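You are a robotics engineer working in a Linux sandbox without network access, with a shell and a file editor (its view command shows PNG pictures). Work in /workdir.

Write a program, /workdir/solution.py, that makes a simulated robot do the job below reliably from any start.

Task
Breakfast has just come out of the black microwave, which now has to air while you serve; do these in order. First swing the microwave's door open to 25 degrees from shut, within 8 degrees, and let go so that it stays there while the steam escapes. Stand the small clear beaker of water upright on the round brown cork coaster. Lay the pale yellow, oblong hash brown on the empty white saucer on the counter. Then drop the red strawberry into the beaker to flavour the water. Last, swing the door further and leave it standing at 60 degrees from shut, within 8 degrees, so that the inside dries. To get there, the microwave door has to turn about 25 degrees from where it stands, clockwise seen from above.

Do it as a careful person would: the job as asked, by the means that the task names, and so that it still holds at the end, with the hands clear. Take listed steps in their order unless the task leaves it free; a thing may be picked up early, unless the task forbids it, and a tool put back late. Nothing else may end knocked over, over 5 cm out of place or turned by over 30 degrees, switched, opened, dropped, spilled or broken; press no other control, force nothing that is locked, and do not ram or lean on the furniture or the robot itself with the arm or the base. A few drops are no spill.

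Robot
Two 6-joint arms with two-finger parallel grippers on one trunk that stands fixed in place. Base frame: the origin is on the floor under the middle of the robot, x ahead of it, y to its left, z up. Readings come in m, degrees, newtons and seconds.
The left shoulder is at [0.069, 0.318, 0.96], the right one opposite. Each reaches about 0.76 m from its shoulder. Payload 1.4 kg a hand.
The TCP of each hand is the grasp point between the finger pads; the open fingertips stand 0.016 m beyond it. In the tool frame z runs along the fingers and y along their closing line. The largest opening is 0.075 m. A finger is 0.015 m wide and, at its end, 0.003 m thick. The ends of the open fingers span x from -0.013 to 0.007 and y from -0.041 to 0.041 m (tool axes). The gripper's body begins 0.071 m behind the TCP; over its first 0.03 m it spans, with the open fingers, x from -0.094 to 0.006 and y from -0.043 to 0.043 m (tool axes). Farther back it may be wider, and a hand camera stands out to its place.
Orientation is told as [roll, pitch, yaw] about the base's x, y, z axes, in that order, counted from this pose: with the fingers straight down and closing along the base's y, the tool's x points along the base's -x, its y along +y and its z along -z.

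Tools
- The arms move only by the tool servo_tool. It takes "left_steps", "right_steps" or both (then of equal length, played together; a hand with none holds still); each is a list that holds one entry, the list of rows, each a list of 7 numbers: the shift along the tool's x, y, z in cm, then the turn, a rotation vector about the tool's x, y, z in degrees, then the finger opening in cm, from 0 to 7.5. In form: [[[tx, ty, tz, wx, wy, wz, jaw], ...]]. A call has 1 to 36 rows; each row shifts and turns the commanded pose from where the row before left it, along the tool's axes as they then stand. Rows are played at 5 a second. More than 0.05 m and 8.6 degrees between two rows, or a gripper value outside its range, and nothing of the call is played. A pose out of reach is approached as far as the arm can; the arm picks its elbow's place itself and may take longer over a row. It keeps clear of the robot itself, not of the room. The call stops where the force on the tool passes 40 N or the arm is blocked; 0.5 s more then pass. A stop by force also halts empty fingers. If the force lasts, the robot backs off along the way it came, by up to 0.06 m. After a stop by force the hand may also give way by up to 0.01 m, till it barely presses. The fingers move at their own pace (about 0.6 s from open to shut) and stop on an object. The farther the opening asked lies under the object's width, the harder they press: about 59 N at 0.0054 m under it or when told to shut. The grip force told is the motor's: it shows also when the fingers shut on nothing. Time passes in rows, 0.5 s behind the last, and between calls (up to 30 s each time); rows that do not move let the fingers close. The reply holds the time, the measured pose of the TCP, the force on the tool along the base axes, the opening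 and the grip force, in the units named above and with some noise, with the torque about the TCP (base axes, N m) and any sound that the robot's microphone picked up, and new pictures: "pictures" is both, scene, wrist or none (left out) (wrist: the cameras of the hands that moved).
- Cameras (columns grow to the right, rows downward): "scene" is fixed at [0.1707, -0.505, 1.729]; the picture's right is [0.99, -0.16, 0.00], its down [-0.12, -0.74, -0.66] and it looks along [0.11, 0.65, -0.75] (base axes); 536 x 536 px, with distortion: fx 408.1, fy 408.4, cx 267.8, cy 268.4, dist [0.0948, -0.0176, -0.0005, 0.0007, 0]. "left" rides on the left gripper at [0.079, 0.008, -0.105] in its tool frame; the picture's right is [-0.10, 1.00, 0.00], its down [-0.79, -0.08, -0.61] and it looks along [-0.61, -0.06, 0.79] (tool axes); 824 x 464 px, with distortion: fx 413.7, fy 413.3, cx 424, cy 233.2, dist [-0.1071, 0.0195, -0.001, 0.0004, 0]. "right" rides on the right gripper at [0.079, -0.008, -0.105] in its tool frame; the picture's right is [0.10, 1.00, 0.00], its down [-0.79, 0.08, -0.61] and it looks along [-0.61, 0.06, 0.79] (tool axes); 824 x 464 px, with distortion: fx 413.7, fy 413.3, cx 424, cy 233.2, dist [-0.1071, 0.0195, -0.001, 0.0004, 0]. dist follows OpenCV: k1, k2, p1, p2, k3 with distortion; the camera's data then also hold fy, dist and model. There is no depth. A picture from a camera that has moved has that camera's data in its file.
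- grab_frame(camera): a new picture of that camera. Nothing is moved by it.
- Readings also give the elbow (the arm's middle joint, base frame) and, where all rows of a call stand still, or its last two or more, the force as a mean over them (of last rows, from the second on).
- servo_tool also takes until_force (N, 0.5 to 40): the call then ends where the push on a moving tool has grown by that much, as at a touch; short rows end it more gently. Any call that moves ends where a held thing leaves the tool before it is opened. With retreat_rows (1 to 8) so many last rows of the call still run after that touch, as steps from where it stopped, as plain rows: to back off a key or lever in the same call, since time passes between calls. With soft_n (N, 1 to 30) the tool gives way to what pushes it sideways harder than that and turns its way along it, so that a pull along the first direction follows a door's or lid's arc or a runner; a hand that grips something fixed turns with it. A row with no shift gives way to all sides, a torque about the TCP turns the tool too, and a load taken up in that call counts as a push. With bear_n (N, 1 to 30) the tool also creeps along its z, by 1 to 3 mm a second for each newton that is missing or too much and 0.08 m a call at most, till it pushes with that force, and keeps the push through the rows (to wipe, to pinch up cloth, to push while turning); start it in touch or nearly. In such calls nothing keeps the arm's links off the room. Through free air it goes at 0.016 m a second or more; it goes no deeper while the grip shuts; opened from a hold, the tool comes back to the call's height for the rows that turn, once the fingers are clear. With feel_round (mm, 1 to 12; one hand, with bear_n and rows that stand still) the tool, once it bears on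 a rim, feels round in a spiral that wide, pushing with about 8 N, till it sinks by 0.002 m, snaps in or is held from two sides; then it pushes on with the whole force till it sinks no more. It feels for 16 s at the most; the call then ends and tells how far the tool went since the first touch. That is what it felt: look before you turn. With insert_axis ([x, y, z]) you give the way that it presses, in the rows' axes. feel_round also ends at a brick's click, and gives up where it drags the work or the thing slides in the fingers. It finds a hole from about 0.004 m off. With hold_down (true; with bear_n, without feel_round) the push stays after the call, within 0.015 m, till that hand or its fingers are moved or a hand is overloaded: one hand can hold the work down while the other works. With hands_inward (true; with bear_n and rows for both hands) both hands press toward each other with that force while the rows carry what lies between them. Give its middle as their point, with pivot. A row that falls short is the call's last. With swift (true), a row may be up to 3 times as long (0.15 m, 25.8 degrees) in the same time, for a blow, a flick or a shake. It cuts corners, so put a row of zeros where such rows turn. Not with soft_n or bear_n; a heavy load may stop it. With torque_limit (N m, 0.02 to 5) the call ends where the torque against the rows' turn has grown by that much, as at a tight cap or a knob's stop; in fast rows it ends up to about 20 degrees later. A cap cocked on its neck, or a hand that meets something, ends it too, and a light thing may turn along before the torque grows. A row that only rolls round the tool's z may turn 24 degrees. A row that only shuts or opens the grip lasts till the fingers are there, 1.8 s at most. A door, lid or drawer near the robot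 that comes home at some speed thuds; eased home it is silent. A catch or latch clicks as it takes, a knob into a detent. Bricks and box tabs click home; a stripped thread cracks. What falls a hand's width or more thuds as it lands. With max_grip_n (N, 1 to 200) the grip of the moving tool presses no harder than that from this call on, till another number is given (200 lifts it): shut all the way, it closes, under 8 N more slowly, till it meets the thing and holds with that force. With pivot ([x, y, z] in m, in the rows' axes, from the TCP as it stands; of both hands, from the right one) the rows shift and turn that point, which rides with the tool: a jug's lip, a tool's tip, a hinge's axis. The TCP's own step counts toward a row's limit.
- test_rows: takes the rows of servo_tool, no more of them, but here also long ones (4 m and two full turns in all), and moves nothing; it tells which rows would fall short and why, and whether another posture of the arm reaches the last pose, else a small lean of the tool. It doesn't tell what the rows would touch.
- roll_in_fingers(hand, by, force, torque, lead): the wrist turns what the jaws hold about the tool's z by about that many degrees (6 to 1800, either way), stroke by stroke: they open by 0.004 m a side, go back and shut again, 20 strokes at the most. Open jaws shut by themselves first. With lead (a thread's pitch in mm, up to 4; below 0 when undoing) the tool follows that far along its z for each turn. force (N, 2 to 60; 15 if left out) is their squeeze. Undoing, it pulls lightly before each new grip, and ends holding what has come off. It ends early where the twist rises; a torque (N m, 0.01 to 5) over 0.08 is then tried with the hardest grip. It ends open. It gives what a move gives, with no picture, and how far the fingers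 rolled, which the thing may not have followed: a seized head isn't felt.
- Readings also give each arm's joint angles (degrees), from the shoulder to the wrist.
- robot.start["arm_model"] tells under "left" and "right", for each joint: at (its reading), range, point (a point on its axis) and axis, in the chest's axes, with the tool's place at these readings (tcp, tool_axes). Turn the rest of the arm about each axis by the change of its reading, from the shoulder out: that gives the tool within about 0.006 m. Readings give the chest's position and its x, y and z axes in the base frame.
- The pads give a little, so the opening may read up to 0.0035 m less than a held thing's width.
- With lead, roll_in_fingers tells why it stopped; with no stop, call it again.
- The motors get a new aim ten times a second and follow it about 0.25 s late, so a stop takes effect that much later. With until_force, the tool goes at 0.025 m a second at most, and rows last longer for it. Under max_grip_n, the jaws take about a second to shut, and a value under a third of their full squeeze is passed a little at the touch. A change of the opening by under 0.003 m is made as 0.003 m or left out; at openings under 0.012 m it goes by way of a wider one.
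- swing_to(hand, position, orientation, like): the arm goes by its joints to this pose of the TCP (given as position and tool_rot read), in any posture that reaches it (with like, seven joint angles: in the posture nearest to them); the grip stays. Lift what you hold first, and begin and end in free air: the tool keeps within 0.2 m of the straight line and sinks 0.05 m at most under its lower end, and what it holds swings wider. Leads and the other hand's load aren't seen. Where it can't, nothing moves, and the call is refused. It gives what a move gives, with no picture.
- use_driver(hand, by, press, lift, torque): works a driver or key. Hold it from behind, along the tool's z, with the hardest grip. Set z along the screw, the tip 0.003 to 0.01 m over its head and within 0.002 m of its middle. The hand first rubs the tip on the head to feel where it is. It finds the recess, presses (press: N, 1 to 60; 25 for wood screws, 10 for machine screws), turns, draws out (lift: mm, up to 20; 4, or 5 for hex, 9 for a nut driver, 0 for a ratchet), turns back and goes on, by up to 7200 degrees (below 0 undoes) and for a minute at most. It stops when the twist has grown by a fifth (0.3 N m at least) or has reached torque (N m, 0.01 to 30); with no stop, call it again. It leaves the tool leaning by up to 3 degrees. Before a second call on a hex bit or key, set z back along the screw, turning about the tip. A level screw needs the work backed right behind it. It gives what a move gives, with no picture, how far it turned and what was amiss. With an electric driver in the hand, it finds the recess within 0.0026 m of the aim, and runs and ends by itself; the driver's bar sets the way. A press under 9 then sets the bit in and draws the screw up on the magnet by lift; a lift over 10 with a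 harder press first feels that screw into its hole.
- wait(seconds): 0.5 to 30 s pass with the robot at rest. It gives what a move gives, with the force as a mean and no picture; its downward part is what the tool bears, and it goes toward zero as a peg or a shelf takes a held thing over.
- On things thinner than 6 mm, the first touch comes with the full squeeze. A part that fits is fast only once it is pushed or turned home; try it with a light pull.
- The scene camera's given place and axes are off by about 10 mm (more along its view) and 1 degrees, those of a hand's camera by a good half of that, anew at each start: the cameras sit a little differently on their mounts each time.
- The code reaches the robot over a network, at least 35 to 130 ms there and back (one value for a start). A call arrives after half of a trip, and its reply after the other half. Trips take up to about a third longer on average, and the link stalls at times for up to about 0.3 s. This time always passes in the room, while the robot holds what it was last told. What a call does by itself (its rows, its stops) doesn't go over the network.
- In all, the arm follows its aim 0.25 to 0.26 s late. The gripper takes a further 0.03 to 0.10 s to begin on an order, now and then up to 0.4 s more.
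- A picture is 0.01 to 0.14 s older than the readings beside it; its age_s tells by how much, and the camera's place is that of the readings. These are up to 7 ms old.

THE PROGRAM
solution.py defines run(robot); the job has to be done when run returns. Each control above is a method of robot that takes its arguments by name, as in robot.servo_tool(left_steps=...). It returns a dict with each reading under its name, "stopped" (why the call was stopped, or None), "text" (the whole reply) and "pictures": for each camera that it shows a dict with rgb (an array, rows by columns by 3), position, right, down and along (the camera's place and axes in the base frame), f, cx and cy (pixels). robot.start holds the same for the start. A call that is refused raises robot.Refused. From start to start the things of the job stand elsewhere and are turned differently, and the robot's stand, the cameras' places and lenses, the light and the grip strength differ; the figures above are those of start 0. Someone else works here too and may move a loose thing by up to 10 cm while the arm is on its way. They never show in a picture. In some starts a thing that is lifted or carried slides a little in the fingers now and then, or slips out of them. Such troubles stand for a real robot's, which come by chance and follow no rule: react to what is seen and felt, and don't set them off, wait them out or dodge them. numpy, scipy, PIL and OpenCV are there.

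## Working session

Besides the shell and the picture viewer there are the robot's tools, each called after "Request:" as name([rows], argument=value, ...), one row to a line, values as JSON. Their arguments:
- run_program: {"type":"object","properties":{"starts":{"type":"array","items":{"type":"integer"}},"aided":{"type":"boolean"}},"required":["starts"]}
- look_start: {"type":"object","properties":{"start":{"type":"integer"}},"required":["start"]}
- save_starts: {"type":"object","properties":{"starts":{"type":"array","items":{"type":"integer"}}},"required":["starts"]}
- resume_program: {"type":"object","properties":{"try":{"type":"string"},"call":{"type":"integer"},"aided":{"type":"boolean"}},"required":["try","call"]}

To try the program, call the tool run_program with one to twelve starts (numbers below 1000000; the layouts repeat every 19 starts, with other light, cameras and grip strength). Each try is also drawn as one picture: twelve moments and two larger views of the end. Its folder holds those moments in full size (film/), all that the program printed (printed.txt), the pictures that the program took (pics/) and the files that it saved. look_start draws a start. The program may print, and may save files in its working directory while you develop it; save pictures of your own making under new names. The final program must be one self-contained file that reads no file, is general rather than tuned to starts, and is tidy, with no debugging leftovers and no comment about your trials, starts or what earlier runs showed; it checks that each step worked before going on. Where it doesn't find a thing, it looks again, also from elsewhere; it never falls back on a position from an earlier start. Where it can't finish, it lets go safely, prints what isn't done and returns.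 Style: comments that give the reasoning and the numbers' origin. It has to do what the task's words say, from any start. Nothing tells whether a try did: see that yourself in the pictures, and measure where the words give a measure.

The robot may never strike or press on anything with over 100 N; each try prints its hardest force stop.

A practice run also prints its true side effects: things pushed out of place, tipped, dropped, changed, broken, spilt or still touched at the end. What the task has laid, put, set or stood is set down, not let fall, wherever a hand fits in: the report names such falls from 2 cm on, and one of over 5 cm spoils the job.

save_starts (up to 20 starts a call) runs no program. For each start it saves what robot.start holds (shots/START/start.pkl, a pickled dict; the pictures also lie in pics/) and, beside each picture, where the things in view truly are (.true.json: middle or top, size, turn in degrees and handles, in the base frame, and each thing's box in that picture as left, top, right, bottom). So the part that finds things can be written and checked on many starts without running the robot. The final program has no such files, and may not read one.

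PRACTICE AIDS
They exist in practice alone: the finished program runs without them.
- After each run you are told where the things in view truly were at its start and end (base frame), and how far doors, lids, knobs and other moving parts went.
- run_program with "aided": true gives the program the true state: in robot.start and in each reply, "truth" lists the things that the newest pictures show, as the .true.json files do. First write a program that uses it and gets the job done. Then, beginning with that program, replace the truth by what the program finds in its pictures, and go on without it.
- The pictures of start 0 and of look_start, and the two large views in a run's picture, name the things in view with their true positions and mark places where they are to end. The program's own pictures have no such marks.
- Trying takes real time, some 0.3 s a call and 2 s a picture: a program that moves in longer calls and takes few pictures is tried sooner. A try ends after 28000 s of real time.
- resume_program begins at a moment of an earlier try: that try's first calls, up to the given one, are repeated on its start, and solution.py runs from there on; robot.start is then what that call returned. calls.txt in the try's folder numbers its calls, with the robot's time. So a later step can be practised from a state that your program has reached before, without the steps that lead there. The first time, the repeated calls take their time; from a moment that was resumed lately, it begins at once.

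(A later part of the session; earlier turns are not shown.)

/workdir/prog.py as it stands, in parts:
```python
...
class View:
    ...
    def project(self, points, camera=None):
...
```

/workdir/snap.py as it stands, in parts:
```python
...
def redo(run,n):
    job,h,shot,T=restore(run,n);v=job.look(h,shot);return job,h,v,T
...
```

```bash
cd /workdir && d=$(ls -d runs/*start17 | tail -1); echo $d; wc -l $d/grip.txt; head -14 $d/grip.txt; grep -B1 EVENT $d/grip.txt; awk '/hold/{split($NF,a,"/"); print a[2]}' $d/grip.txt | sort -n | tr '\n' ' '
```

```text
runs/018_start17
80 runs/018_start17/grip.txt
33.4/0.6 32.8:32.7/2.3 hold 32.7/1.2
34.6/0.2 34.0:33.8/0.1 33.2:31.5/3.5 hold 31.5/4.4
34.6/0.2 34.0:33.4/0.2 32.8:32.7/2.0 hold 32.7/1.4
35.7/0.1 35.1:35.0/0.1 34.4:35.0/0.0 34.2:33.8/0.2 33.2:33.1/0.7 32.5:32.3/2.6 hold 32.3/1.8
35.3/0.0 34.6:34.6/0.1 34.0:34.6/0.1 33.8:33.4/0.6 32.8:32.7/1.8 hold 32.7/1.3
35.0/0.1 34.4:35.0/0.1 34.2:33.8/0.3 33.2:33.1/1.2 32.5:32.3/2.1 hold 32.3/1.4
35.3/0.1 34.7:34.6/0.1 34.0:34.6/0.0 33.8:33.4/0.6 32.8:32.7/2.0 hold 32.7/1.6
35.0/0.0 34.4:35.0/0.1 34.2:33.8/0.2 33.2:33.1/0.9 32.5:32.3/2.2 hold 32.3/2.7
35.3/0.1 34.7:34.6/0.1 34.0:34.6/0.1 33.8:33.4/0.9 32.8:32.7/1.7 hold 32.7/1.1
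35.0/0.1 34.3:35.0/0.1 34.1:33.8/0.2 33.2:33.1/0.9 32.5:32.3/1.7 hold 32.3/1.8
35.3/0.2 34.7:34.6/0.0 34.0:34.6/0.1 33.8:33.4/0.3 32.8:32.7/1.2 32.1:32.3/2.2 hold 32.3/2.9
35.3/0.0 34.7:35.3/0.1 34.5:34.2/0.0 33.6:33.4/0.6 32.8:32.7/1.5 hold 32.7/2.1
34.6/0.0 34.0:33.8/0.1 33.2:31.5/3.8 hold 31.5/4.3
34.6/0.1 34.0:33.4/0.5 32.8:33.1/0.9 32.5:31.2/4.9 hold 31.2/5.1
0.8 1.0 1.1 1.1 1.2 1.2 1.2 1.3 1.3 1.3 1.4 1.4 1.4 1.4 1.4 1.5 1.5 1.6 1.6 1.6 1.6 1.6 1.6 1.7 1.7 1.7 1.7 1.7 1.8 1.8 1.8 1.8 1.8 1.9 1.9 1.9 1.9 1.9 2.0 2.0 2.1 2.1 2.1 2.2 2.3 2.3 2.4 2.4 2.4 2.5 2.6 2.6 2.7 2.7 2.7 2.7 2.7 2.8 2.9 3.5 3.8 3.9 4.0 4.0 4.0 4.1 4.2 4.2 4.3 4.3 4.4 4.4 4.6 5.0 5.0 5.1 5.2 5.3 5.4 5.5 
```

```bash
cd /workdir && cat > tmp_a.py <<'EOF'
import re,collections
rows=[]
for l in open('runs/018_start17/grip.txt'):
    prev=None
    for m in re.finditer(r'([\d.]+):([\d.]+)/([\d.]+)',l):
        o,g,f=map(float,m.groups());rows.append((o,round(g-o,1),f,prev));prev=(o,round(g-o,1))
d=collections.defaultdict(list)
for o,e,f,p in rows: d[round(o*2.5)/2.5].append(e)
for k in sorted(d): print(k,sorted(collections.Counter(d[k]).items()))
print([(o,e,f,p) for o,e,f,p in rows if e<-.9])
EOF
python tmp_a.py
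```

```text
31.6 [(0.2, 1)]
32.0 [(-0.2, 3), (0.2, 10)]
32.4 [(-1.3, 6), (-0.2, 14), (0.2, 4)]
32.8 [(-1.3, 2), (-0.1, 37), (0.3, 7)]
33.2 [(-1.7, 12), (-0.1, 16)]
33.6 [(-0.4, 12), (-0.3, 1), (-0.2, 15), (0.6, 1)]
34.0 [(-0.6, 11), (-0.3, 1), (-0.2, 14), (0.6, 12)]
34.4 [(-0.5, 2), (-0.4, 12), (-0.3, 8), (-0.2, 3), (-0.1, 1), (0.0, 3), (0.6, 11), (0.7, 1)]
34.8 [(-0.5, 3), (-0.3, 3), (-0.2, 1), (-0.1, 9), (0.1, 1), (0.6, 8)]
35.2 [(-0.5, 1), (-0.1, 2), (0.1, 1), (0.6, 2)]
[(33.2, -1.7, 3.5, (34.0, -0.2)), (33.2, -1.7, 3.8, (34.0, -0.2)), (32.5, -1.3, 4.9, (32.8, 0.3)), (32.8, -1.3, 4.6, (33.6, -0.2)), (33.2, -1.7, 3.9, (34.0, -0.2)), (33.2, -1.7, 3.6, (34.0, -0.2)), (32.5, -1.3, 4.6, (32.8, 0.3)), (33.2, -1.7, 4.4, (34.0, -0.2)), (32.5, -1.3, 5.8, None), (33.2, -1.7, 3.9, (34.0, -0.2)), (33.2, -1.7, 3.8, (34.0, -0.2)), (33.2, -1.7, 4.2, (34.0, -0.2)), (32.5, -1.3, 5.3, (32.8, 0.3)), (33.2, -1.7, 3.8, (34.0, -0.2)), (32.5, -1.3, 5.4, (32.8, 0.3)), (33.2, -1.7, 3.5, (34.0, -0.2)), (32.8, -1.3, 4.4, None), (33.2, -1.7, 4.6, (34.0, -0.2)), (33.2, -1.7, 3.6, (34.0, -0.2)), (32.5, -1.3, 5.4, (32.8, 0.3))]
```

```bash
cd /workdir; cat > tmp_a.py <<'EOF'
from snap import *
ims=[]
for run,ns in (('010_start16',(2,3,4,7,17,18)),('010_start5',(3,7)),('010_start14',(4,))):
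  for n in ns:
    j,h,v,T=redo(run,n)
    light,red,blue=v.channels;shade=np.clip(light,-.9,.15)
    bare=(light>-1.1)&(abs(red+.13*shade)<.09)&(abs(blue-.17*shade)<.09)
    bare=cv2.erode(bare.astype('uint8'),np.ones((5,5)))*v.free
    im=np.clip((v.picture['rgb']/255.)**.7*255,0,255).astype('uint8').copy()
    cv2.drawContours(im,cv2.findContours((bare>.5).astype('uint8'),cv2.RETR_LIST,cv2.CHAIN_APPROX_SIMPLE)[0],-1,(0,255,0),1)
    c=np.array(T['saucer']['centre']) if 'saucer' in T else np.array([.566,.22,.863])
    px=v.project((c+[0,0,.03])[None])[0];s=1.3 if n<17 else .8
    M=np.array([[-s,0,150+s*px[0]],[0,-s,150+s*px[1]]])
    b=g(blue-.17*shade,500,128)
    ims.append(np.hstack([cv2.warpAffine(im,M,(300,300)),np.dstack([cv2.warpAffine(b,M,(300,300))]*3)]))
cv2.imwrite('v/a.png',np.vstack([np.hstack(ims[i:i+3]) for i in (0,3,6)])[...,::-1])
EOF
python tmp_a.py
```

```text
(no output)
```

View /workdir/v/a.png

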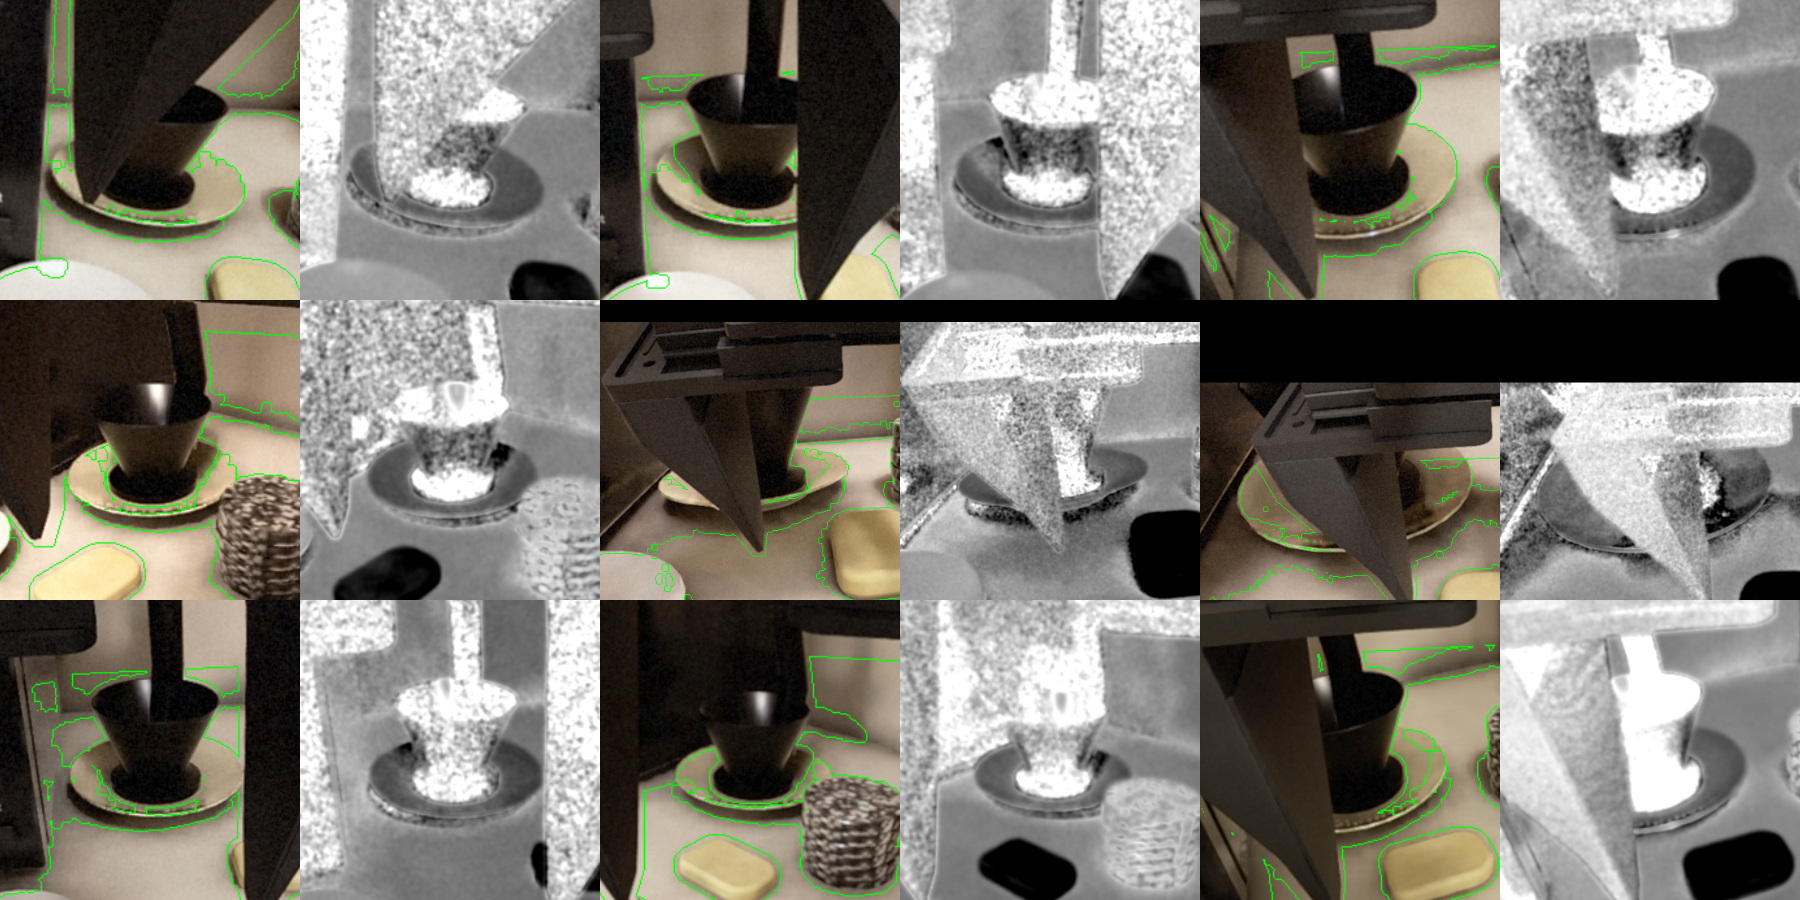

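```bash
cd /workdir && wc -l src/* && cat src/e_hand.py
```

```text
   191 src/a_geom.py
   420 src/b_vision.py
   336 src/c_map.py
   169 src/d_room.py
   259 src/e_hand.py
   601 src/f_job.py
    80 src/z_dev.py
  2056 total
# ------------------------------------------------------------------------------- motion

WIDE_OPEN = 0.075
# Step lengths for one row (0.2 s); a row turns 1 degree for each 4 mm of these.
TRAVEL, CARRY, CREEP = 0.028, 0.014, 0.008
TURN_LENGTH = 0.004
LONGEST_ROW = 0.034  # 8.5 degrees, just within the servo's limit
# Room kept on the way, where the arm trails its command and cuts corners.
TRAVEL_CLEARANCE = 0.022
# The joints' friction shows as up to about 15 N, so only more than that is a touch.
TOUCH_FORCE = 22.0
# Friction stops each joint about this many degrees short of its aim, whichever way it goes.
JOINT_DRAG = np.array([0.22, 0.42, 0.36, 0.38, 0.34, 0.32])


def way_length(start, end):
    return np.maximum(norm(end[0] - start[0]),
                      TURN_LENGTH * np.degrees(norm(turn_between(start[1], end[1]))))


class Hand:
    """One arm. Its methods take true poses and turn them into readings with the map."""

    def __init__(self, robot, name, room):
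        self.robot, self.name, self.room, self.world = robot, name, room, room.world
        self.side = 1 if name == "left" else -1
        self.other = None
        self.note(robot.start)
        self.start_afresh()
        self.jaw = self.gap
        self.mount = None  # the camera's position and axes in the tool
        self.load = None  # the held shape, and its position and axes in the tool
        self.random = np.random.default_rng(0)

    def start_afresh(self):
        """At the start and after a stop, the servo's aim is taken to be where the tool is."""
        self.wanted = self.read  # what the tool should read after the rows so far
        self.aim = self.read  # where these rows have put the servo's aim, to get it there
        self.drift = np.zeros(6)  # the way (-1 to 1) that each joint has last been going
        self.sag = np.zeros(6)  # degrees by which the aim has to lead, apart from friction

    def note(self, reply):
        angles = reply[self.name + "_tool_rot"]
        self.read = (np.array(reply[self.name + "_position"], float),
                     Rotation.from_euler("xyz", angles, degrees=True).as_matrix() @ FINGERS_DOWN)
        self.gap = float(np.clip(reply[self.name + "_finger_gap"], 0, WIDE_OPEN))

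    @property
    def pose(self):
        return self.world.true_pose(self.side, *self.read)

    def load_spheres(self):
        return load_spheres(*self.load) if self.load else np.zeros((0, 4))

    def spheres(self):
        position, axes = self.pose
        return arm_spheres(self.side, position[None], axes[None], self.gap, self.load_spheres())

    def joints(self, position, axes):
        return joints_for(self.side, *self.world.read_pose(self.side, position, axes))

    # ------------------------------------------------------------------------- the servo

    def send(self, rows, **options):
        """Plays rows of shifts (cm) and turns with the present opening."""
        rows = [[*map(float, row), 100 * float(self.jaw)] for row in rows]
        try:
            reply = self.robot.servo_tool(**{self.name + "_steps": [rows]}, **options)
        except self.robot.Refused as refusal:
            self.start_afresh()
            raise Trouble(f"the {self.name} arm refused a move: {refusal}")
        self.note(reply)
        self.other.note(reply)
        if reply["stopped"]:
            self.start_afresh()
        return reply

    def play(self, positions, axes, **options):
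        """Goes through these read poses, one a row; raises Trouble if the robot stops."""
        before = joints_for(self.side, self.wanted[0][None], self.wanted[1][None])
        joints = joints_for(self.side, positions, axes)
        self.wanted = positions[-1], axes[-1]
        for row, change in enumerate(np.diff(joints, axis=0, prepend=before)):
            self.drift = np.clip(self.drift + change / JOINT_DRAG, -1, 1)
            joints[row] += JOINT_DRAG * self.drift + self.sag
        chain, rows = Chain(self.side, joints), []
        for aim in zip(chain.tcp, chain.axes):
            parts = int(way_length(self.aim, aim) / LONGEST_ROW) + 1
            for position, turned in zip(*straight(self.aim, aim, np.arange(1, parts + 1) / parts)):
                back = self.aim[1].T
                rows.append([*(100 * back @ (position - self.aim[0])),
                             *np.degrees(back @ turn_between(self.aim[1], turned))])
                self.aim = position, turned
        for first in range(0, len(rows), 36):
            stopped = self.send(rows[first:first + 36], **options)["stopped"]
            if stopped:
                raise Trouble(f"the {self.name} arm was stopped: {stopped}")

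    def move(self, *waypoints, step=CREEP, **options):
        """Goes straight from each waypoint to the next, easing in and out over two rows."""
        start = self.world.true_pose(self.side, *self.wanted)
        legs = []
        for goal in waypoints:
            count = int(np.ceil(way_length(start, goal) / step)) + 2
            speeds = np.minimum(np.minimum(np.arange(1, count + 1), np.arange(count, 0, -1)), 3)
            legs.append(straight(start, goal, np.cumsum(speeds) / speeds.sum()))
            start = goal
        self.play(*self.world.read_pose(self.side, *joined(legs)), **options)

    def settle(self, within=0.0015):
        """Leads the soft joints on till the tool reads what it should; for free air only."""
        for _ in range(4):
            if way_length(self.read, self.wanted) < within * 1.5 and norm(self.read[0] - self.wanted[0]) < within:
                return
            wanted, read = joints_for(self.side, *map(np.array, zip(self.wanted, self.read)))
            missing = wanted - read
            self.drift = np.clip(self.drift + 1.5 * missing / JOINT_DRAG, -1, 1)
            # No load here bends a joint by 1.5 degrees: more than that would mean a touch.
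            self.sag = np.clip(self.sag + 0.6 * missing, -1.5, 1.5)
            self.play(self.wanted[0][None], self.wanted[1][None])

    def set_jaw(self, opening, rows=2, **options):
        """Opens or shuts the fingers, and waits till they are at rest."""
        self.jaw = opening
        for _ in range(4):
            before = self.gap
            self.send(np.zeros((rows, 6)), **options)
            if abs(self.gap - before) < 0.0006 or abs(self.gap - opening) < 0.0015:
                return

    def grasp(self, width, force):
        """Shuts the fingers on a thing of about this width, no harder than with this force.

        Under a few newtons they close at only 0.014 m a second, and a touch that comes after the
        call's last row is much too hard. So they start from nearby, with two seconds to spare.
        """
        if self.gap > width + 0.018:
            self.set_jaw(width + 0.012)
        self.set_jaw(0, rows=10, max_grip_n=force)

    def photograph(self):
        """The read pose, the picture and the opening; the still row lets the hand come to rest."""
        picture = self.send(np.zeros((1, 6)), pictures="wrist")["pictures"][self.name]
        return self.read, picture, self.gap

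    def find_mount(self, shots):
        """Corrects the camera's given place on the hand by where it sees the fingertips."""
        (position, axes), picture, gap = shots[0]
        given = (axes.T @ (picture["position"] - position),
                 axes.T @ np.stack([picture[key] for key in ("right", "down", "along")], axis=-1))
        self.mount = given
        found = [View(picture, gap).fingertips(given) for _, picture, gap in shots]
        found = [pixels for pixels in found if pixels is not None]
        if not found:
            return False
        tips = (FINGERTIP + [0, gap / 2, 0]) * [[1, -1, 1], [1, 1, 1]]
        view = View(picture, gap)

        def mount(change):  # in units of the mount's stated error, 5 mm and 0.6 degrees
            return given[0] + 0.005 * change[3:], turn(0.01 * change[:3]) @ given[1]

        def misfit(change):
            off = view.project(tips, mount(change)) - np.median(found, axis=0)
            return np.concatenate([off.ravel() / 0.5, change])

        self.mount = mount(least_squares(misfit, np.zeros(6)).x)
        return True

    # ---------------------------------------------------------------------------- paths

    def strain(self, position, axes, **surroundings):
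        """A cost for each pose, infinite if it is out of reach or in something."""
        room = joint_room(self.joints(position, axes))
        cost = np.full(len(position), np.inf)
        reached = room > 0
        if np.ndim(surroundings.get("door_angles")):
            surroundings["door_angles"] = surroundings["door_angles"][reached]
        if reached.any():
            clearance = self.room.clearance(self, position[reached], axes[reached], **surroundings)
            cost[reached] = (2 * ramp(room[reached], 14, 0) ** 2
                             + 10 * ((0.03 - np.minimum(clearance, 0.03)) / 0.03) ** 3
                             + np.where(clearance < -0.003, np.inf, 0))
        return cost

    def squeeze(self, waypoints):
        """By how much (m) the way falls short of the room wanted: at worst, and summed up."""
        legs = [straight(start, end, np.linspace(0, 1, 2 + int(way_length(start, end) / 0.008)))
                for start, end in zip(waypoints, waypoints[1:])]
        position, axes = joined(legs)
        joints = self.joints(position, axes)
        room = joint_room(joints)
        # A degree beyond a joint's limit, or of a sudden swing of a joint, counts as 0.01 m.
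        overreach = 0.01 * (np.maximum(min(room[0], 0) - 0.3 - room, 0)
                            + np.maximum(abs(np.gradient(joints, axis=0)).max(axis=1) - 12, 0))
        clearance = self.room.clearance(self, position, axes)
        # Close to an end, the way need not be much freer than that end itself.
        gone = np.append(0, np.cumsum(way_length((position[:-1], axes[:-1]), (position[1:], axes[1:]))))
        wanted = np.minimum(clearance[0] + 0.1 * gone, clearance[-1] + 0.1 * (gone[-1] - gone))
        wanted = np.minimum(wanted - 0.003, TRAVEL_CLEARANCE)
        short = np.maximum(wanted - clearance, 0) + overreach
        # Half of the room wanted is the least that will do.
        return (short - np.maximum(wanted, 0.004) / 2).max(), short.sum()

    def route(self, goal):
        """The waypoints of a free way to the goal, the simplest first; None if there is none."""
        start = self.pose
        options = [[]]
        for rise in (0, 0.015, 0.03, 0.05, 0.08, 0.12):
            top = max(start[0][2], goal[0][2]) + rise
            up, over = raised(start, top - start[0][2]), raised(goal, top - goal[0][2])
            options += [[up], [over], [up, over]]
        if not self.load:
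            options += [[backed_off(start, back), backed_off(goal, on)]
                        for back in (0, 0.05, 0.1) for on in (0, 0.05, 0.1)]
        tried = []
        for vias in options:
            tried.append((*self.squeeze([start, *vias, goal]), vias))
            if tried[-1][1] == 0:
                return [via for via in vias if min(way_length(via, start), way_length(via, goal)) > 0.001] + [goal]
        # Otherwise three waypoints are moved about at random, and what frees the way is kept.
        # Water may only be turned about the vertical.
        tipping = 0 if self.load and self.load[0] is BEAKER else 0.6
        lowest = min(start[0][2], goal[0][2])
        vias = list(zip(*straight(start, goal, [0.2, 0.5, 0.8])))
        best = (*self.squeeze([start, *vias, goal]), vias)
        for _ in range(700):
            size = self.random.choice([0.005, 0.015, 0.04])
            shift = self.random.normal(0, size, 3)
            turned = turn(self.random.normal(0, size * 6, 3) * [tipping, tipping, 1])
            chosen = self.random.random(3) < 0.5
            vias = [(np.maximum(via[0] + shift, [-1, -1, lowest]), turned @ via[1]) if moved else via
                    for via, moved in zip(best[2], chosen)]
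            best = min(best, (*self.squeeze([start, *vias, goal]), vias), key=lambda way: way[1])
            if best[1] == 0:
                break
        worst, _, vias = min(tried + [best], key=lambda way: way[0])
        return vias + [goal] if worst <= 0 else None

    def rise(self, height):
        """Goes up to this height over the counter, and back if need be, as far as is free."""
        start = self.pose
        missing = self.world.level + height - start[0][2]
        if missing < 0.005:
            return
        back = -start[0] * [1, 1, 0] / norm(start[0][:2])
        for share in (1, 0.6, 0.3):
            for slope in (0, 0.5, 1):
                goal = start[0] + share * missing * (UP + slope * back), start[1]
                if self.squeeze([start, goal])[0] <= 0:
                    return self.move(goal, step=CARRY)

    def travel(self, goals):
        """Goes to the first of the goals to which there is a way, and returns its index."""
        for index, goal in enumerate(goals):
            waypoints = self.route(goal)
            if waypoints:
                self.move(*waypoints, step=CARRY if self.load else TRAVEL)
                return index
        raise Trouble(f"there is no free way for the {self.name} arm")
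```

```bash
cd /workdir && cat src/a_geom.py src/d_room.py
```

```text
"""Air the microwave, serve the beaker, the hash brown and the strawberry, open the door wider.

The arms' readings are off by several degrees, so nothing is done on them alone. Each
picture of a hand camera is matched with the outlines of the things, and one Kalman filter
estimates from these outlines both where the things are and how the readings err. Grasps
and paths are searched for with a sphere model of the arm against that map. Every step is
checked in a new picture and done again if it did not work.

Lengths are in m and angles in degrees unless a name says otherwise.
"""
from dataclasses import dataclass

import cv2
import numpy as np
from scipy import ndimage
from scipy.optimize import least_squares
from scipy.spatial.transform import Rotation

UP = np.array([0.0, 0.0, 1.0])


class Trouble(Exception):
    """A step did not work this time; the caller may look again and repeat it."""


# ----------------------------------------------------------------------------- geometry

def turn(rotvec):
    """Rotation matrices of rotation vectors (rad)."""
    return Rotation.from_rotvec(rotvec).as_matrix()


def turn_between(start, end):
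    """Rotation vectors (rad, base axes) that carry the orientations start to end."""
    return Rotation.from_matrix(end @ np.swapaxes(start, -1, -2)).as_rotvec()


def about_z(angle):
    return turn(np.multiply.outer(np.radians(angle), UP))


def about_y(angle):
    return turn(np.multiply.outer(np.radians(angle), [0.0, 1.0, 0.0]))


FINGERS_DOWN = np.diag([-1.0, 1.0, -1.0])  # the tool's axes at roll, pitch, yaw = 0


def hand_axes(heading, tilt, lean=0):
    """Tool axes with the fingers raised by tilt toward the heading; lean tips the closing line."""
    leaning = turn(np.multiply.outer(np.radians(lean), [1.0, 0.0, 0.0]))
    return about_z(heading) @ leaning @ about_y(-np.asarray(tilt, float)) @ FINGERS_DOWN


def dot(a, b):
    return np.sum(a * b, axis=-1)


def norm(a):
    return np.linalg.norm(a, axis=-1)


def grid(*axes):
    """All combinations of the given values, one flat array for each."""
    return [a.ravel() for a in np.meshgrid(*axes, indexing="ij")]


def straight(start, end, shares):
    """The poses at these shares of the straight way between two poses."""
    shares = np.asarray(shares)[:, None]
    return (start[0] + shares * (end[0] - start[0]),
            turn(shares * turn_between(start[1], end[1])) @ start[1])


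def joined(poses):
    """One array of positions and one of axes from a list of such pairs."""
    return np.concatenate([pose[0] for pose in poses]), np.concatenate([pose[1] for pose in poses])


def backed_off(pose, distance):
    """The tool pose drawn back along its fingers."""
    return pose[0] - distance * pose[1][..., 2], pose[1]


def raised(pose, height):
    return pose[0] + height * UP, pose[1]


def heading_of(axes):
    return np.degrees(np.arctan2(axes[..., 1, 0], axes[..., 0, 0]))


# --------------------------------------------------------------------------- kinematics
# Link lengths and ranges are those of robot.start["arm_model"], turned back to zero angles.
# The third of its seven joints is fixed and left out. side is +1 (left) or -1 (right).

SHOULDER = np.array([0.06, 0.30, 0.96])  # on the first joint's axis
SHOULDER_AHEAD, UPPER_ARM, FOREARM, FOREARM_ASIDE, WRIST_LINK = 0.02, 0.264, 0.245, 0.06, 0.074
WRIST_TO_TCP = np.array([0.044, 0.0, 0.1663])  # tool axes
# The given ranges, cut short of the stretched elbow and wrist, where the arm gets unsteady.
JOINT_LOW = np.array([-145.0, -85.0, 26.0, -86.0, 14.0, -116.0])
JOINT_HIGH = np.array([170.0, 115.0, 170.0, 86.5, 166.0, 116.0])


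class Chain:
    """The places and axes of an arm's joints at the joint angles q (one row per posture)."""

    def __init__(self, side, q):
        q = np.radians(np.atleast_2d(q))
        sin, cos = (lambda a: np.sin(a)[:, None]), (lambda a: np.cos(a)[:, None])
        out = np.stack([np.cos(q[:, 0]), -side * np.sin(q[:, 0]), 0 * q[:, 0]], axis=-1)
        across = np.cross(UP, out)
        fore, pitch = q[:, 1] + q[:, 2], q[:, 1] + q[:, 2] + q[:, 3]
        link = sin(pitch) * out + cos(pitch) * UP
        self.flap = cos(pitch) * out - sin(pitch) * UP  # along the fifth joint's axis
        self.base = SHOULDER * [1, side, 1] + 0 * out
        self.shoulder = self.base + SHOULDER_AHEAD * out
        self.elbow = self.shoulder + UPPER_ARM * (sin(q[:, 1]) * out + cos(q[:, 1]) * UP)
        self.bend = self.elbow - FOREARM_ASIDE * (cos(fore) * out - sin(fore) * UP)
        self.knuckle = self.bend + FOREARM * (sin(fore) * out + cos(fore) * UP)
        self.wrist = self.knuckle + WRIST_LINK * link
        z = sin(q[:, 4]) * link - side * cos(q[:, 4]) * across
        x = cos(q[:, 5]) * self.flap - side * sin(q[:, 5]) * np.cross(z, self.flap)
        self.axes = np.stack([x, np.cross(z, x), z], axis=-1)
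        self.tcp = self.wrist + self.axes @ WRIST_TO_TCP
        self.joint_axes = np.stack([0 * out - side * UP, across, across, across,
                                    -side * self.flap, -side * z], axis=1)
        self.joint_points = np.stack([self.base, self.shoulder, self.elbow, self.knuckle,
                                      self.wrist, self.wrist], axis=1)

    def jacobian(self):
        """Turn and shift of the TCP (6 rows) for a radian of each joint (6 columns)."""
        shift = np.cross(self.joint_axes, self.tcp[:, None] - self.joint_points)
        return np.swapaxes(np.concatenate([self.joint_axes, shift], axis=-1), 1, 2)


def joints_for(side, tcp, axes):
    """Joint angles for tool poses, elbow up. Out of reach, the elbow comes out stretched."""
    wrist = tcp - axes @ WRIST_TO_TCP - SHOULDER * [1, side, 1]
    azimuth = np.arctan2(wrist[:, 1], wrist[:, 0])
    out = np.stack([np.cos(azimuth), np.sin(azimuth), 0 * azimuth], axis=-1)
    x, z = axes[..., 0], axes[..., 2]
    pitch = np.arctan2(dot(z, out), z[..., 2]) % (2 * np.pi)
    flap = np.cos(pitch)[:, None] * out - np.sin(pitch)[:, None] * UP
    q5 = np.arccos(np.clip(-side * dot(z, np.cross(UP, out)), -1, 1))
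    q6 = np.arctan2(-side * dot(np.cross(flap, x), z), dot(flap, x))
    ahead = dot(wrist, out) - SHOULDER_AHEAD - WRIST_LINK * np.sin(pitch)
    above = wrist[:, 2] - WRIST_LINK * np.cos(pitch)
    fore = np.hypot(FOREARM, FOREARM_ASIDE)
    bend = np.arccos(np.clip((ahead ** 2 + above ** 2 - UPPER_ARM ** 2 - fore ** 2)
                             / (2 * UPPER_ARM * fore), -1, 1))
    q2 = np.arctan2(ahead, above) - np.arctan2(fore * np.sin(bend), UPPER_ARM + fore * np.cos(bend))
    q3 = bend + np.arctan2(FOREARM_ASIDE, FOREARM)
    return np.degrees(np.stack([-side * azimuth, q2, q3, pitch - q2 - q3, q5, q6], axis=-1))


def joint_room(q):
    """Degrees left to the nearest joint limit; below 0 the posture can't be reached."""
    return np.minimum(q - JOINT_LOW, JOINT_HIGH - q).min(axis=-1)


# How the readings err: a sum of terms, each with a weight of unit variance that the filter
# estimates. The spreads come from comparing readings with poses fitted to pictures: the
# three wrist joints' zeros make most of the 2 to 6 degrees, and at the arm's rest posture
# they turn the tool without shifting it.
JOINT_ZERO_SPREAD = np.radians([0.3, 0.5, 0.3, 2.3, 1.4, 2.0])
REST_POSTURE = [0.0, 8.0, 118.0, 54.0, 90.0, 0.0]
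ERROR_TERMS = 17
# What these terms leave over (turn in rad, shift) changes smoothly over about 0.12 m.
LOCAL_SPREAD = np.array([0.005, 0.005, 0.005, 0.0012, 0.0012, 0.0012])
LOCAL_RANGE = 0.12


def error_terms(side, chain):
    """Turn and shift of the true tool from the read one (6 rows) for each term (columns)."""
    count = len(chain.tcp)
    jacobian = chain.jacobian()
    at_rest = Chain(side, REST_POSTURE).jacobian() * np.array([0, 0, 0, 1, 1, 1])[:, None]
    zeros = (jacobian - at_rest) * JOINT_ZERO_SPREAD
    # The hand's weight (about 10 N, 0.05 m out from the wrist) bends the wrist 1 degree per N m.
    lever = (chain.wrist + 0.05 * chain.axes[..., 2])[:, None] - chain.joint_points[:, 3:5]
    torque = dot(np.cross(lever, -10.0 * UP), chain.joint_axes[:, 3:5])
    sag = jacobian[:, :, 3:5] * np.radians(torque)[:, None]
    unit = np.broadcast_to(np.eye(3), (count, 3, 3))
    swept = np.swapaxes(np.cross(unit, (chain.tcp - chain.base)[:, None]), 1, 2)
    stand_turn = np.concatenate([unit, swept], axis=1) * np.radians(0.4)
    stand_shift = np.concatenate([0 * unit, unit], axis=1) * 0.003
    mount_turn = np.concatenate([chain.axes, 0 * unit], axis=1) * np.radians(0.4)
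    return np.concatenate([zeros, sag, stand_turn, stand_shift, mount_turn], axis=2)


# ---------------------------------------------------------------------------- obstacles

class Clutter:
    """The unknown things on the counter: a block from which each picture carves what it
    shows to be empty, namely the whole line of sight to every pixel of bare counter."""
    STEP = 0.005
    CORNER = np.array([0.33, -0.40, 0.0])  # z counts from the counter
    SIZE = (90, 146, 56)  # up to x = 0.78, to the microwave's side, and 0.28 high

    def __init__(self, world):
        self.world = world
        self.heights = np.full(self.SIZE[:2], self.SIZE[2])  # in steps
        self.field = None

    def carve(self, view):
        world = self.world
        light, red, blue = view.channels
        shade = np.clip(light, -0.9, 0.15)
        bare = (light > -1.1) & (abs(red + 0.13 * shade) < 0.09) & (abs(blue - 0.17 * shade) < 0.09)
        # The erosion removes speckles, and leaves room for the error of the camera's place.
        bare = cv2.erode(bare.astype(np.uint8), np.ones((5, 5))) * view.free
        # The line of sight to a known thing is empty as far as that thing.
        empty_to = np.where(bare, 9.0, 0.0).astype(np.float32)
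        cells = np.argwhere(np.arange(self.SIZE[2]) < self.heights[..., None])
        points = self.CORNER + (cells + 0.5) * self.STEP + world.level * UP
        empty = np.zeros(len(cells), bool)
        for thing in world.standing():
            corners = world.points(thing.shape)
            if thing.fresh and view.depth(corners).min() > 0.03:
                empty_to = np.maximum(empty_to, view.cover(corners) * view.free
                                      * np.float32(np.median(view.depth(corners))))
            foot = cv2.convexHull(corners[:, :2].astype(np.float32))
            low = np.flatnonzero((cells[:, 2] == 0) & (norm((points - corners.mean(axis=0))[:, :2]) < 0.08))
            empty[low] |= np.array([cv2.pointPolygonTest(foot, tuple(point), True) > -0.006
                                    for point in points[low, :2]], bool)
        column, row = np.round(view.project(points)).astype(int).T
        depth = view.depth(points)
        inside = (column >= 0) & (column < view.size[0]) & (row >= 0) & (row < view.size[1]) & (depth > 0.03)
        empty[inside] |= depth[inside] < empty_to[row[inside], column[inside]]
        # Things stand on the counter, so a column ends at its lowest empty cell.
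        np.minimum.at(self.heights, tuple(cells[empty, :2].T), cells[empty, 2])
        self.field = None

    def distance(self, points):
        if self.field is None:
            heights = ndimage.grey_opening(self.heights, 3)  # no thing is thinner than 3 steps
            solid = np.arange(self.SIZE[2]) < heights[..., None]
            self.field = (ndimage.distance_transform_edt(~solid) - 0.5) * self.STEP
        cells = (points - self.CORNER - self.world.level * UP) / self.STEP - 0.5
        within = np.clip(cells, 0, np.array(self.SIZE) - 1)
        inner = ndimage.map_coordinates(self.field, np.moveaxis(within, -1, 0), order=1)
        return np.where(inner > 0, np.hypot(inner, norm(cells - within) * self.STEP),
                        inner + norm(cells - within) * self.STEP)


def box_distance(points, low, high):
    beyond = np.maximum(np.subtract(low, points), np.subtract(points, high))
    return norm(np.maximum(beyond, 0)) + np.minimum(beyond.max(axis=-1), 0)


def post_distance(points, foot, radius, height):
    """Distance to an upright cylinder."""
    offset = points - foot
    return box_distance(np.stack([norm(offset[..., :2]), offset[..., 2]], axis=-1),
                        [-1, 0], [radius, height])


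# The kitchen in the microwave's axes (low and high corner), measured in the scene pictures.
FURNITURE = (
    OVEN_BOX,
    ([-0.023, -0.462, 0.14], [0.0, -0.42, 0.184]),  # the microwave's dial
    ([0.05, -2.0, 0.37], [1.0, 1.0, 2.0]),  # wall cabinet
    ([-0.08, -2.0, 0.26], [1.0, -1.15, 2.0]),  # shelf in the right corner
    ([-0.14, 0.0, 0.0], [1.0, 1.0, 0.16]),  # what stands left of the microwave
    ([-2.0, 0.12, -1.0], [1.0, 1.0, 2.0]),  # left wall
    ([-2.0, -0.6, -1.0], [-0.60, 1.0, 0.36]),  # stove and kettle behind the left arm
)
COUNTER_BOX = ([-0.185, -2.0, -1.0], [1.0, 1.0, 0.0])
# The robot's own stand (base frame): the plate under the arms and the camera mast.
ROBOT_STAND = (([-0.3, -0.5, 0.0], [0.13, 0.5, 0.9]), ([-0.03, -0.03, 0.0], [0.03, 0.03, 2.0]))

# The hand as spheres (x, y, z, radius) in tool axes, from the given sizes and from pictures.
# A finger's sections: z, far edge x (the near edge is at 0.007) and thickness.
FINGER_SECTIONS = ((0.0145, -0.005, 0.003), (0.007, -0.011, 0.005), (-0.003, -0.020, 0.007),
                   (-0.018, -0.030, 0.011), (-0.033, -0.039, 0.017), (-0.048, -0.052, 0.022))
FINGER_SPHERES = np.array([[x, thick / 2, z, thick / 2] for z, far, thick in FINGER_SECTIONS
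                           for x in (0.007 - thick / 2, far + thick / 2)]
                          + [[-0.005, 0.012, -0.064, 0.012], [-0.08, 0.006, -0.062, 0.008]])
BODY_SPHERES = np.array([[x, y, -0.082, 0.022] for x in (-0.075, -0.044, -0.013) for y in (-0.024, 0.024)]
                        + [[-0.088, y, z, 0.01] for y in (-0.037, 0.037) for z in (-0.069, -0.095)]
                        + [[-0.044, 0, -0.125, 0.036], [-0.044, 0, -0.166, 0.036],  # wrist motors
                           [0.02, 0, -0.12, 0.022], [0.055, 0, -0.12, 0.022], [0.091, 0, -0.118, 0.029]])


def arm_spheres(side, position, axes, gap, load=np.zeros((0, 4))):
    """Centres (one row of them per pose) and radii of the load, the hand and the arm."""
    finger = FINGER_SPHERES + [0, gap / 2, 0, 0]
    tool = np.concatenate([load, finger, finger * [1, -1, 1, 1], BODY_SPHERES])
    chain = Chain(side, joints_for(side, position, axes))
    links = [(chain.wrist - 0.06 * chain.flap, 0.04), (chain.knuckle, 0.04)]
    links += [(chain.knuckle + share * (chain.bend - chain.knuckle), 0.036) for share in (0.2, 0.4, 0.6, 0.8)]
    links += [(chain.elbow + share * (chain.shoulder - chain.elbow), 0.045) for share in (0, 0.25, 0.5, 0.75, 1)]
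    centres = np.concatenate([position[:, None] + tool[:, :3] @ np.swapaxes(axes, 1, 2),
                              np.stack([centre for centre, _ in links], axis=1)], axis=1)
    return centres, np.concatenate([tool[:, 3], [radius for _, radius in links]])


def load_spheres(shape, position, axes):
    """A held thing at this pose in the tool, as small spheres on its surface."""
    points = shape.points[::max(len(shape.points) // 24, 1)] @ axes.T + position
    if shape is BEAKER:  # its points are two rings, so the wall between them is added
        points = np.concatenate([points, (points[:12] + points[12:]) / 2])
    return np.concatenate([points, np.full((len(points), 1), 0.001)], axis=1)


class Room:
    """Answers how far an arm is from everything that it must not touch."""
    # Before the microwave is found, it is taken to stand as near as the arms have room for.
    NEAREST_OVEN = (np.array([0.42, 0.80, COUNTER_HEIGHT]), np.eye(3))

    def __init__(self, world):
        self.world = world
        self.clutter = None

    def distance(self, points, without, door_angles):
        world = self.world
        hinge, axes = world.pose(OVEN) if world.oven.known else self.NEAREST_OVEN
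        local = (points - hinge) @ axes
        parts = [box_distance(local, *box) for box in FURNITURE]
        on_door = local @ about_z(-door_angles)
        parts.append(box_distance(on_door, *DOOR_BOX))
        if HANDLE not in without:
            parts.append(post_distance(on_door, HANDLE_AT + HANDLE_FOOT * UP, HANDLE_RADIUS,
                                       HANDLE_TOP - HANDLE_FOOT))
        for thing in world.standing():
            if thing.shape not in without:
                position, turned = world.pose(thing.shape)
                corners = thing.shape.points
                parts.append(box_distance((points - position) @ turned, corners.min(axis=0), corners.max(axis=0))
                             if thing.shape is HASH_BROWN
                             else post_distance(points, position, thing.shape.radius, thing.shape.height))
        # Before the survey, anything as tall as the beaker may stand anywhere on the counter.
        parts.append(self.clutter.distance(points) if self.clutter else
                     box_distance(local, COUNTER_BOX[0], [1.0, 1.0, BEAKER.height]))
        return np.min(parts, axis=0), box_distance(local, *COUNTER_BOX)

    def clearance(self, hand, position, axes, gap=None, load=None, without=(), door_angles=None):
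        """The least distance for each tool pose.

        The fingers and their load are meant to come close to the counter, so for them it
        counts as 0.015 farther away than it is, as long as they are above it.
        """
        load = hand.load_spheres() if load is None else load
        centres, radii = arm_spheres(hand.side, position, axes, hand.gap if gap is None else gap, load)
        door_angles = self.world.door_angle if door_angles is None else door_angles
        others, counter = self.distance(centres, without, door_angles)
        counter = counter - radii
        gripping = len(load) + 2 * len(FINGER_SPHERES)
        counter[:, :gripping] += 0.015 * (counter[:, :gripping] > -0.004)
        parts = [others - radii, counter]
        # The robot itself: its stand, the other arm, and the hand against its own upper arm.
        parts += [box_distance(centres[:, :-2], *box) - radii[:-2] for box in ROBOT_STAND]
        other_centres, other_radii = hand.other.spheres()
        thick = other_radii > 0.01
        parts += [norm(centres - centre) - radii - radius - 0.02
                  for centre, radius in zip(other_centres[0, thick], other_radii[thick])]
        parts += [norm(centres[:, :-11] - centres[:, link, None]) - radii[:-11] - radii[link]
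                  for link in (-1, -2, -3, -4)]
        return np.min([part.min(axis=1) for part in parts], axis=0)
```

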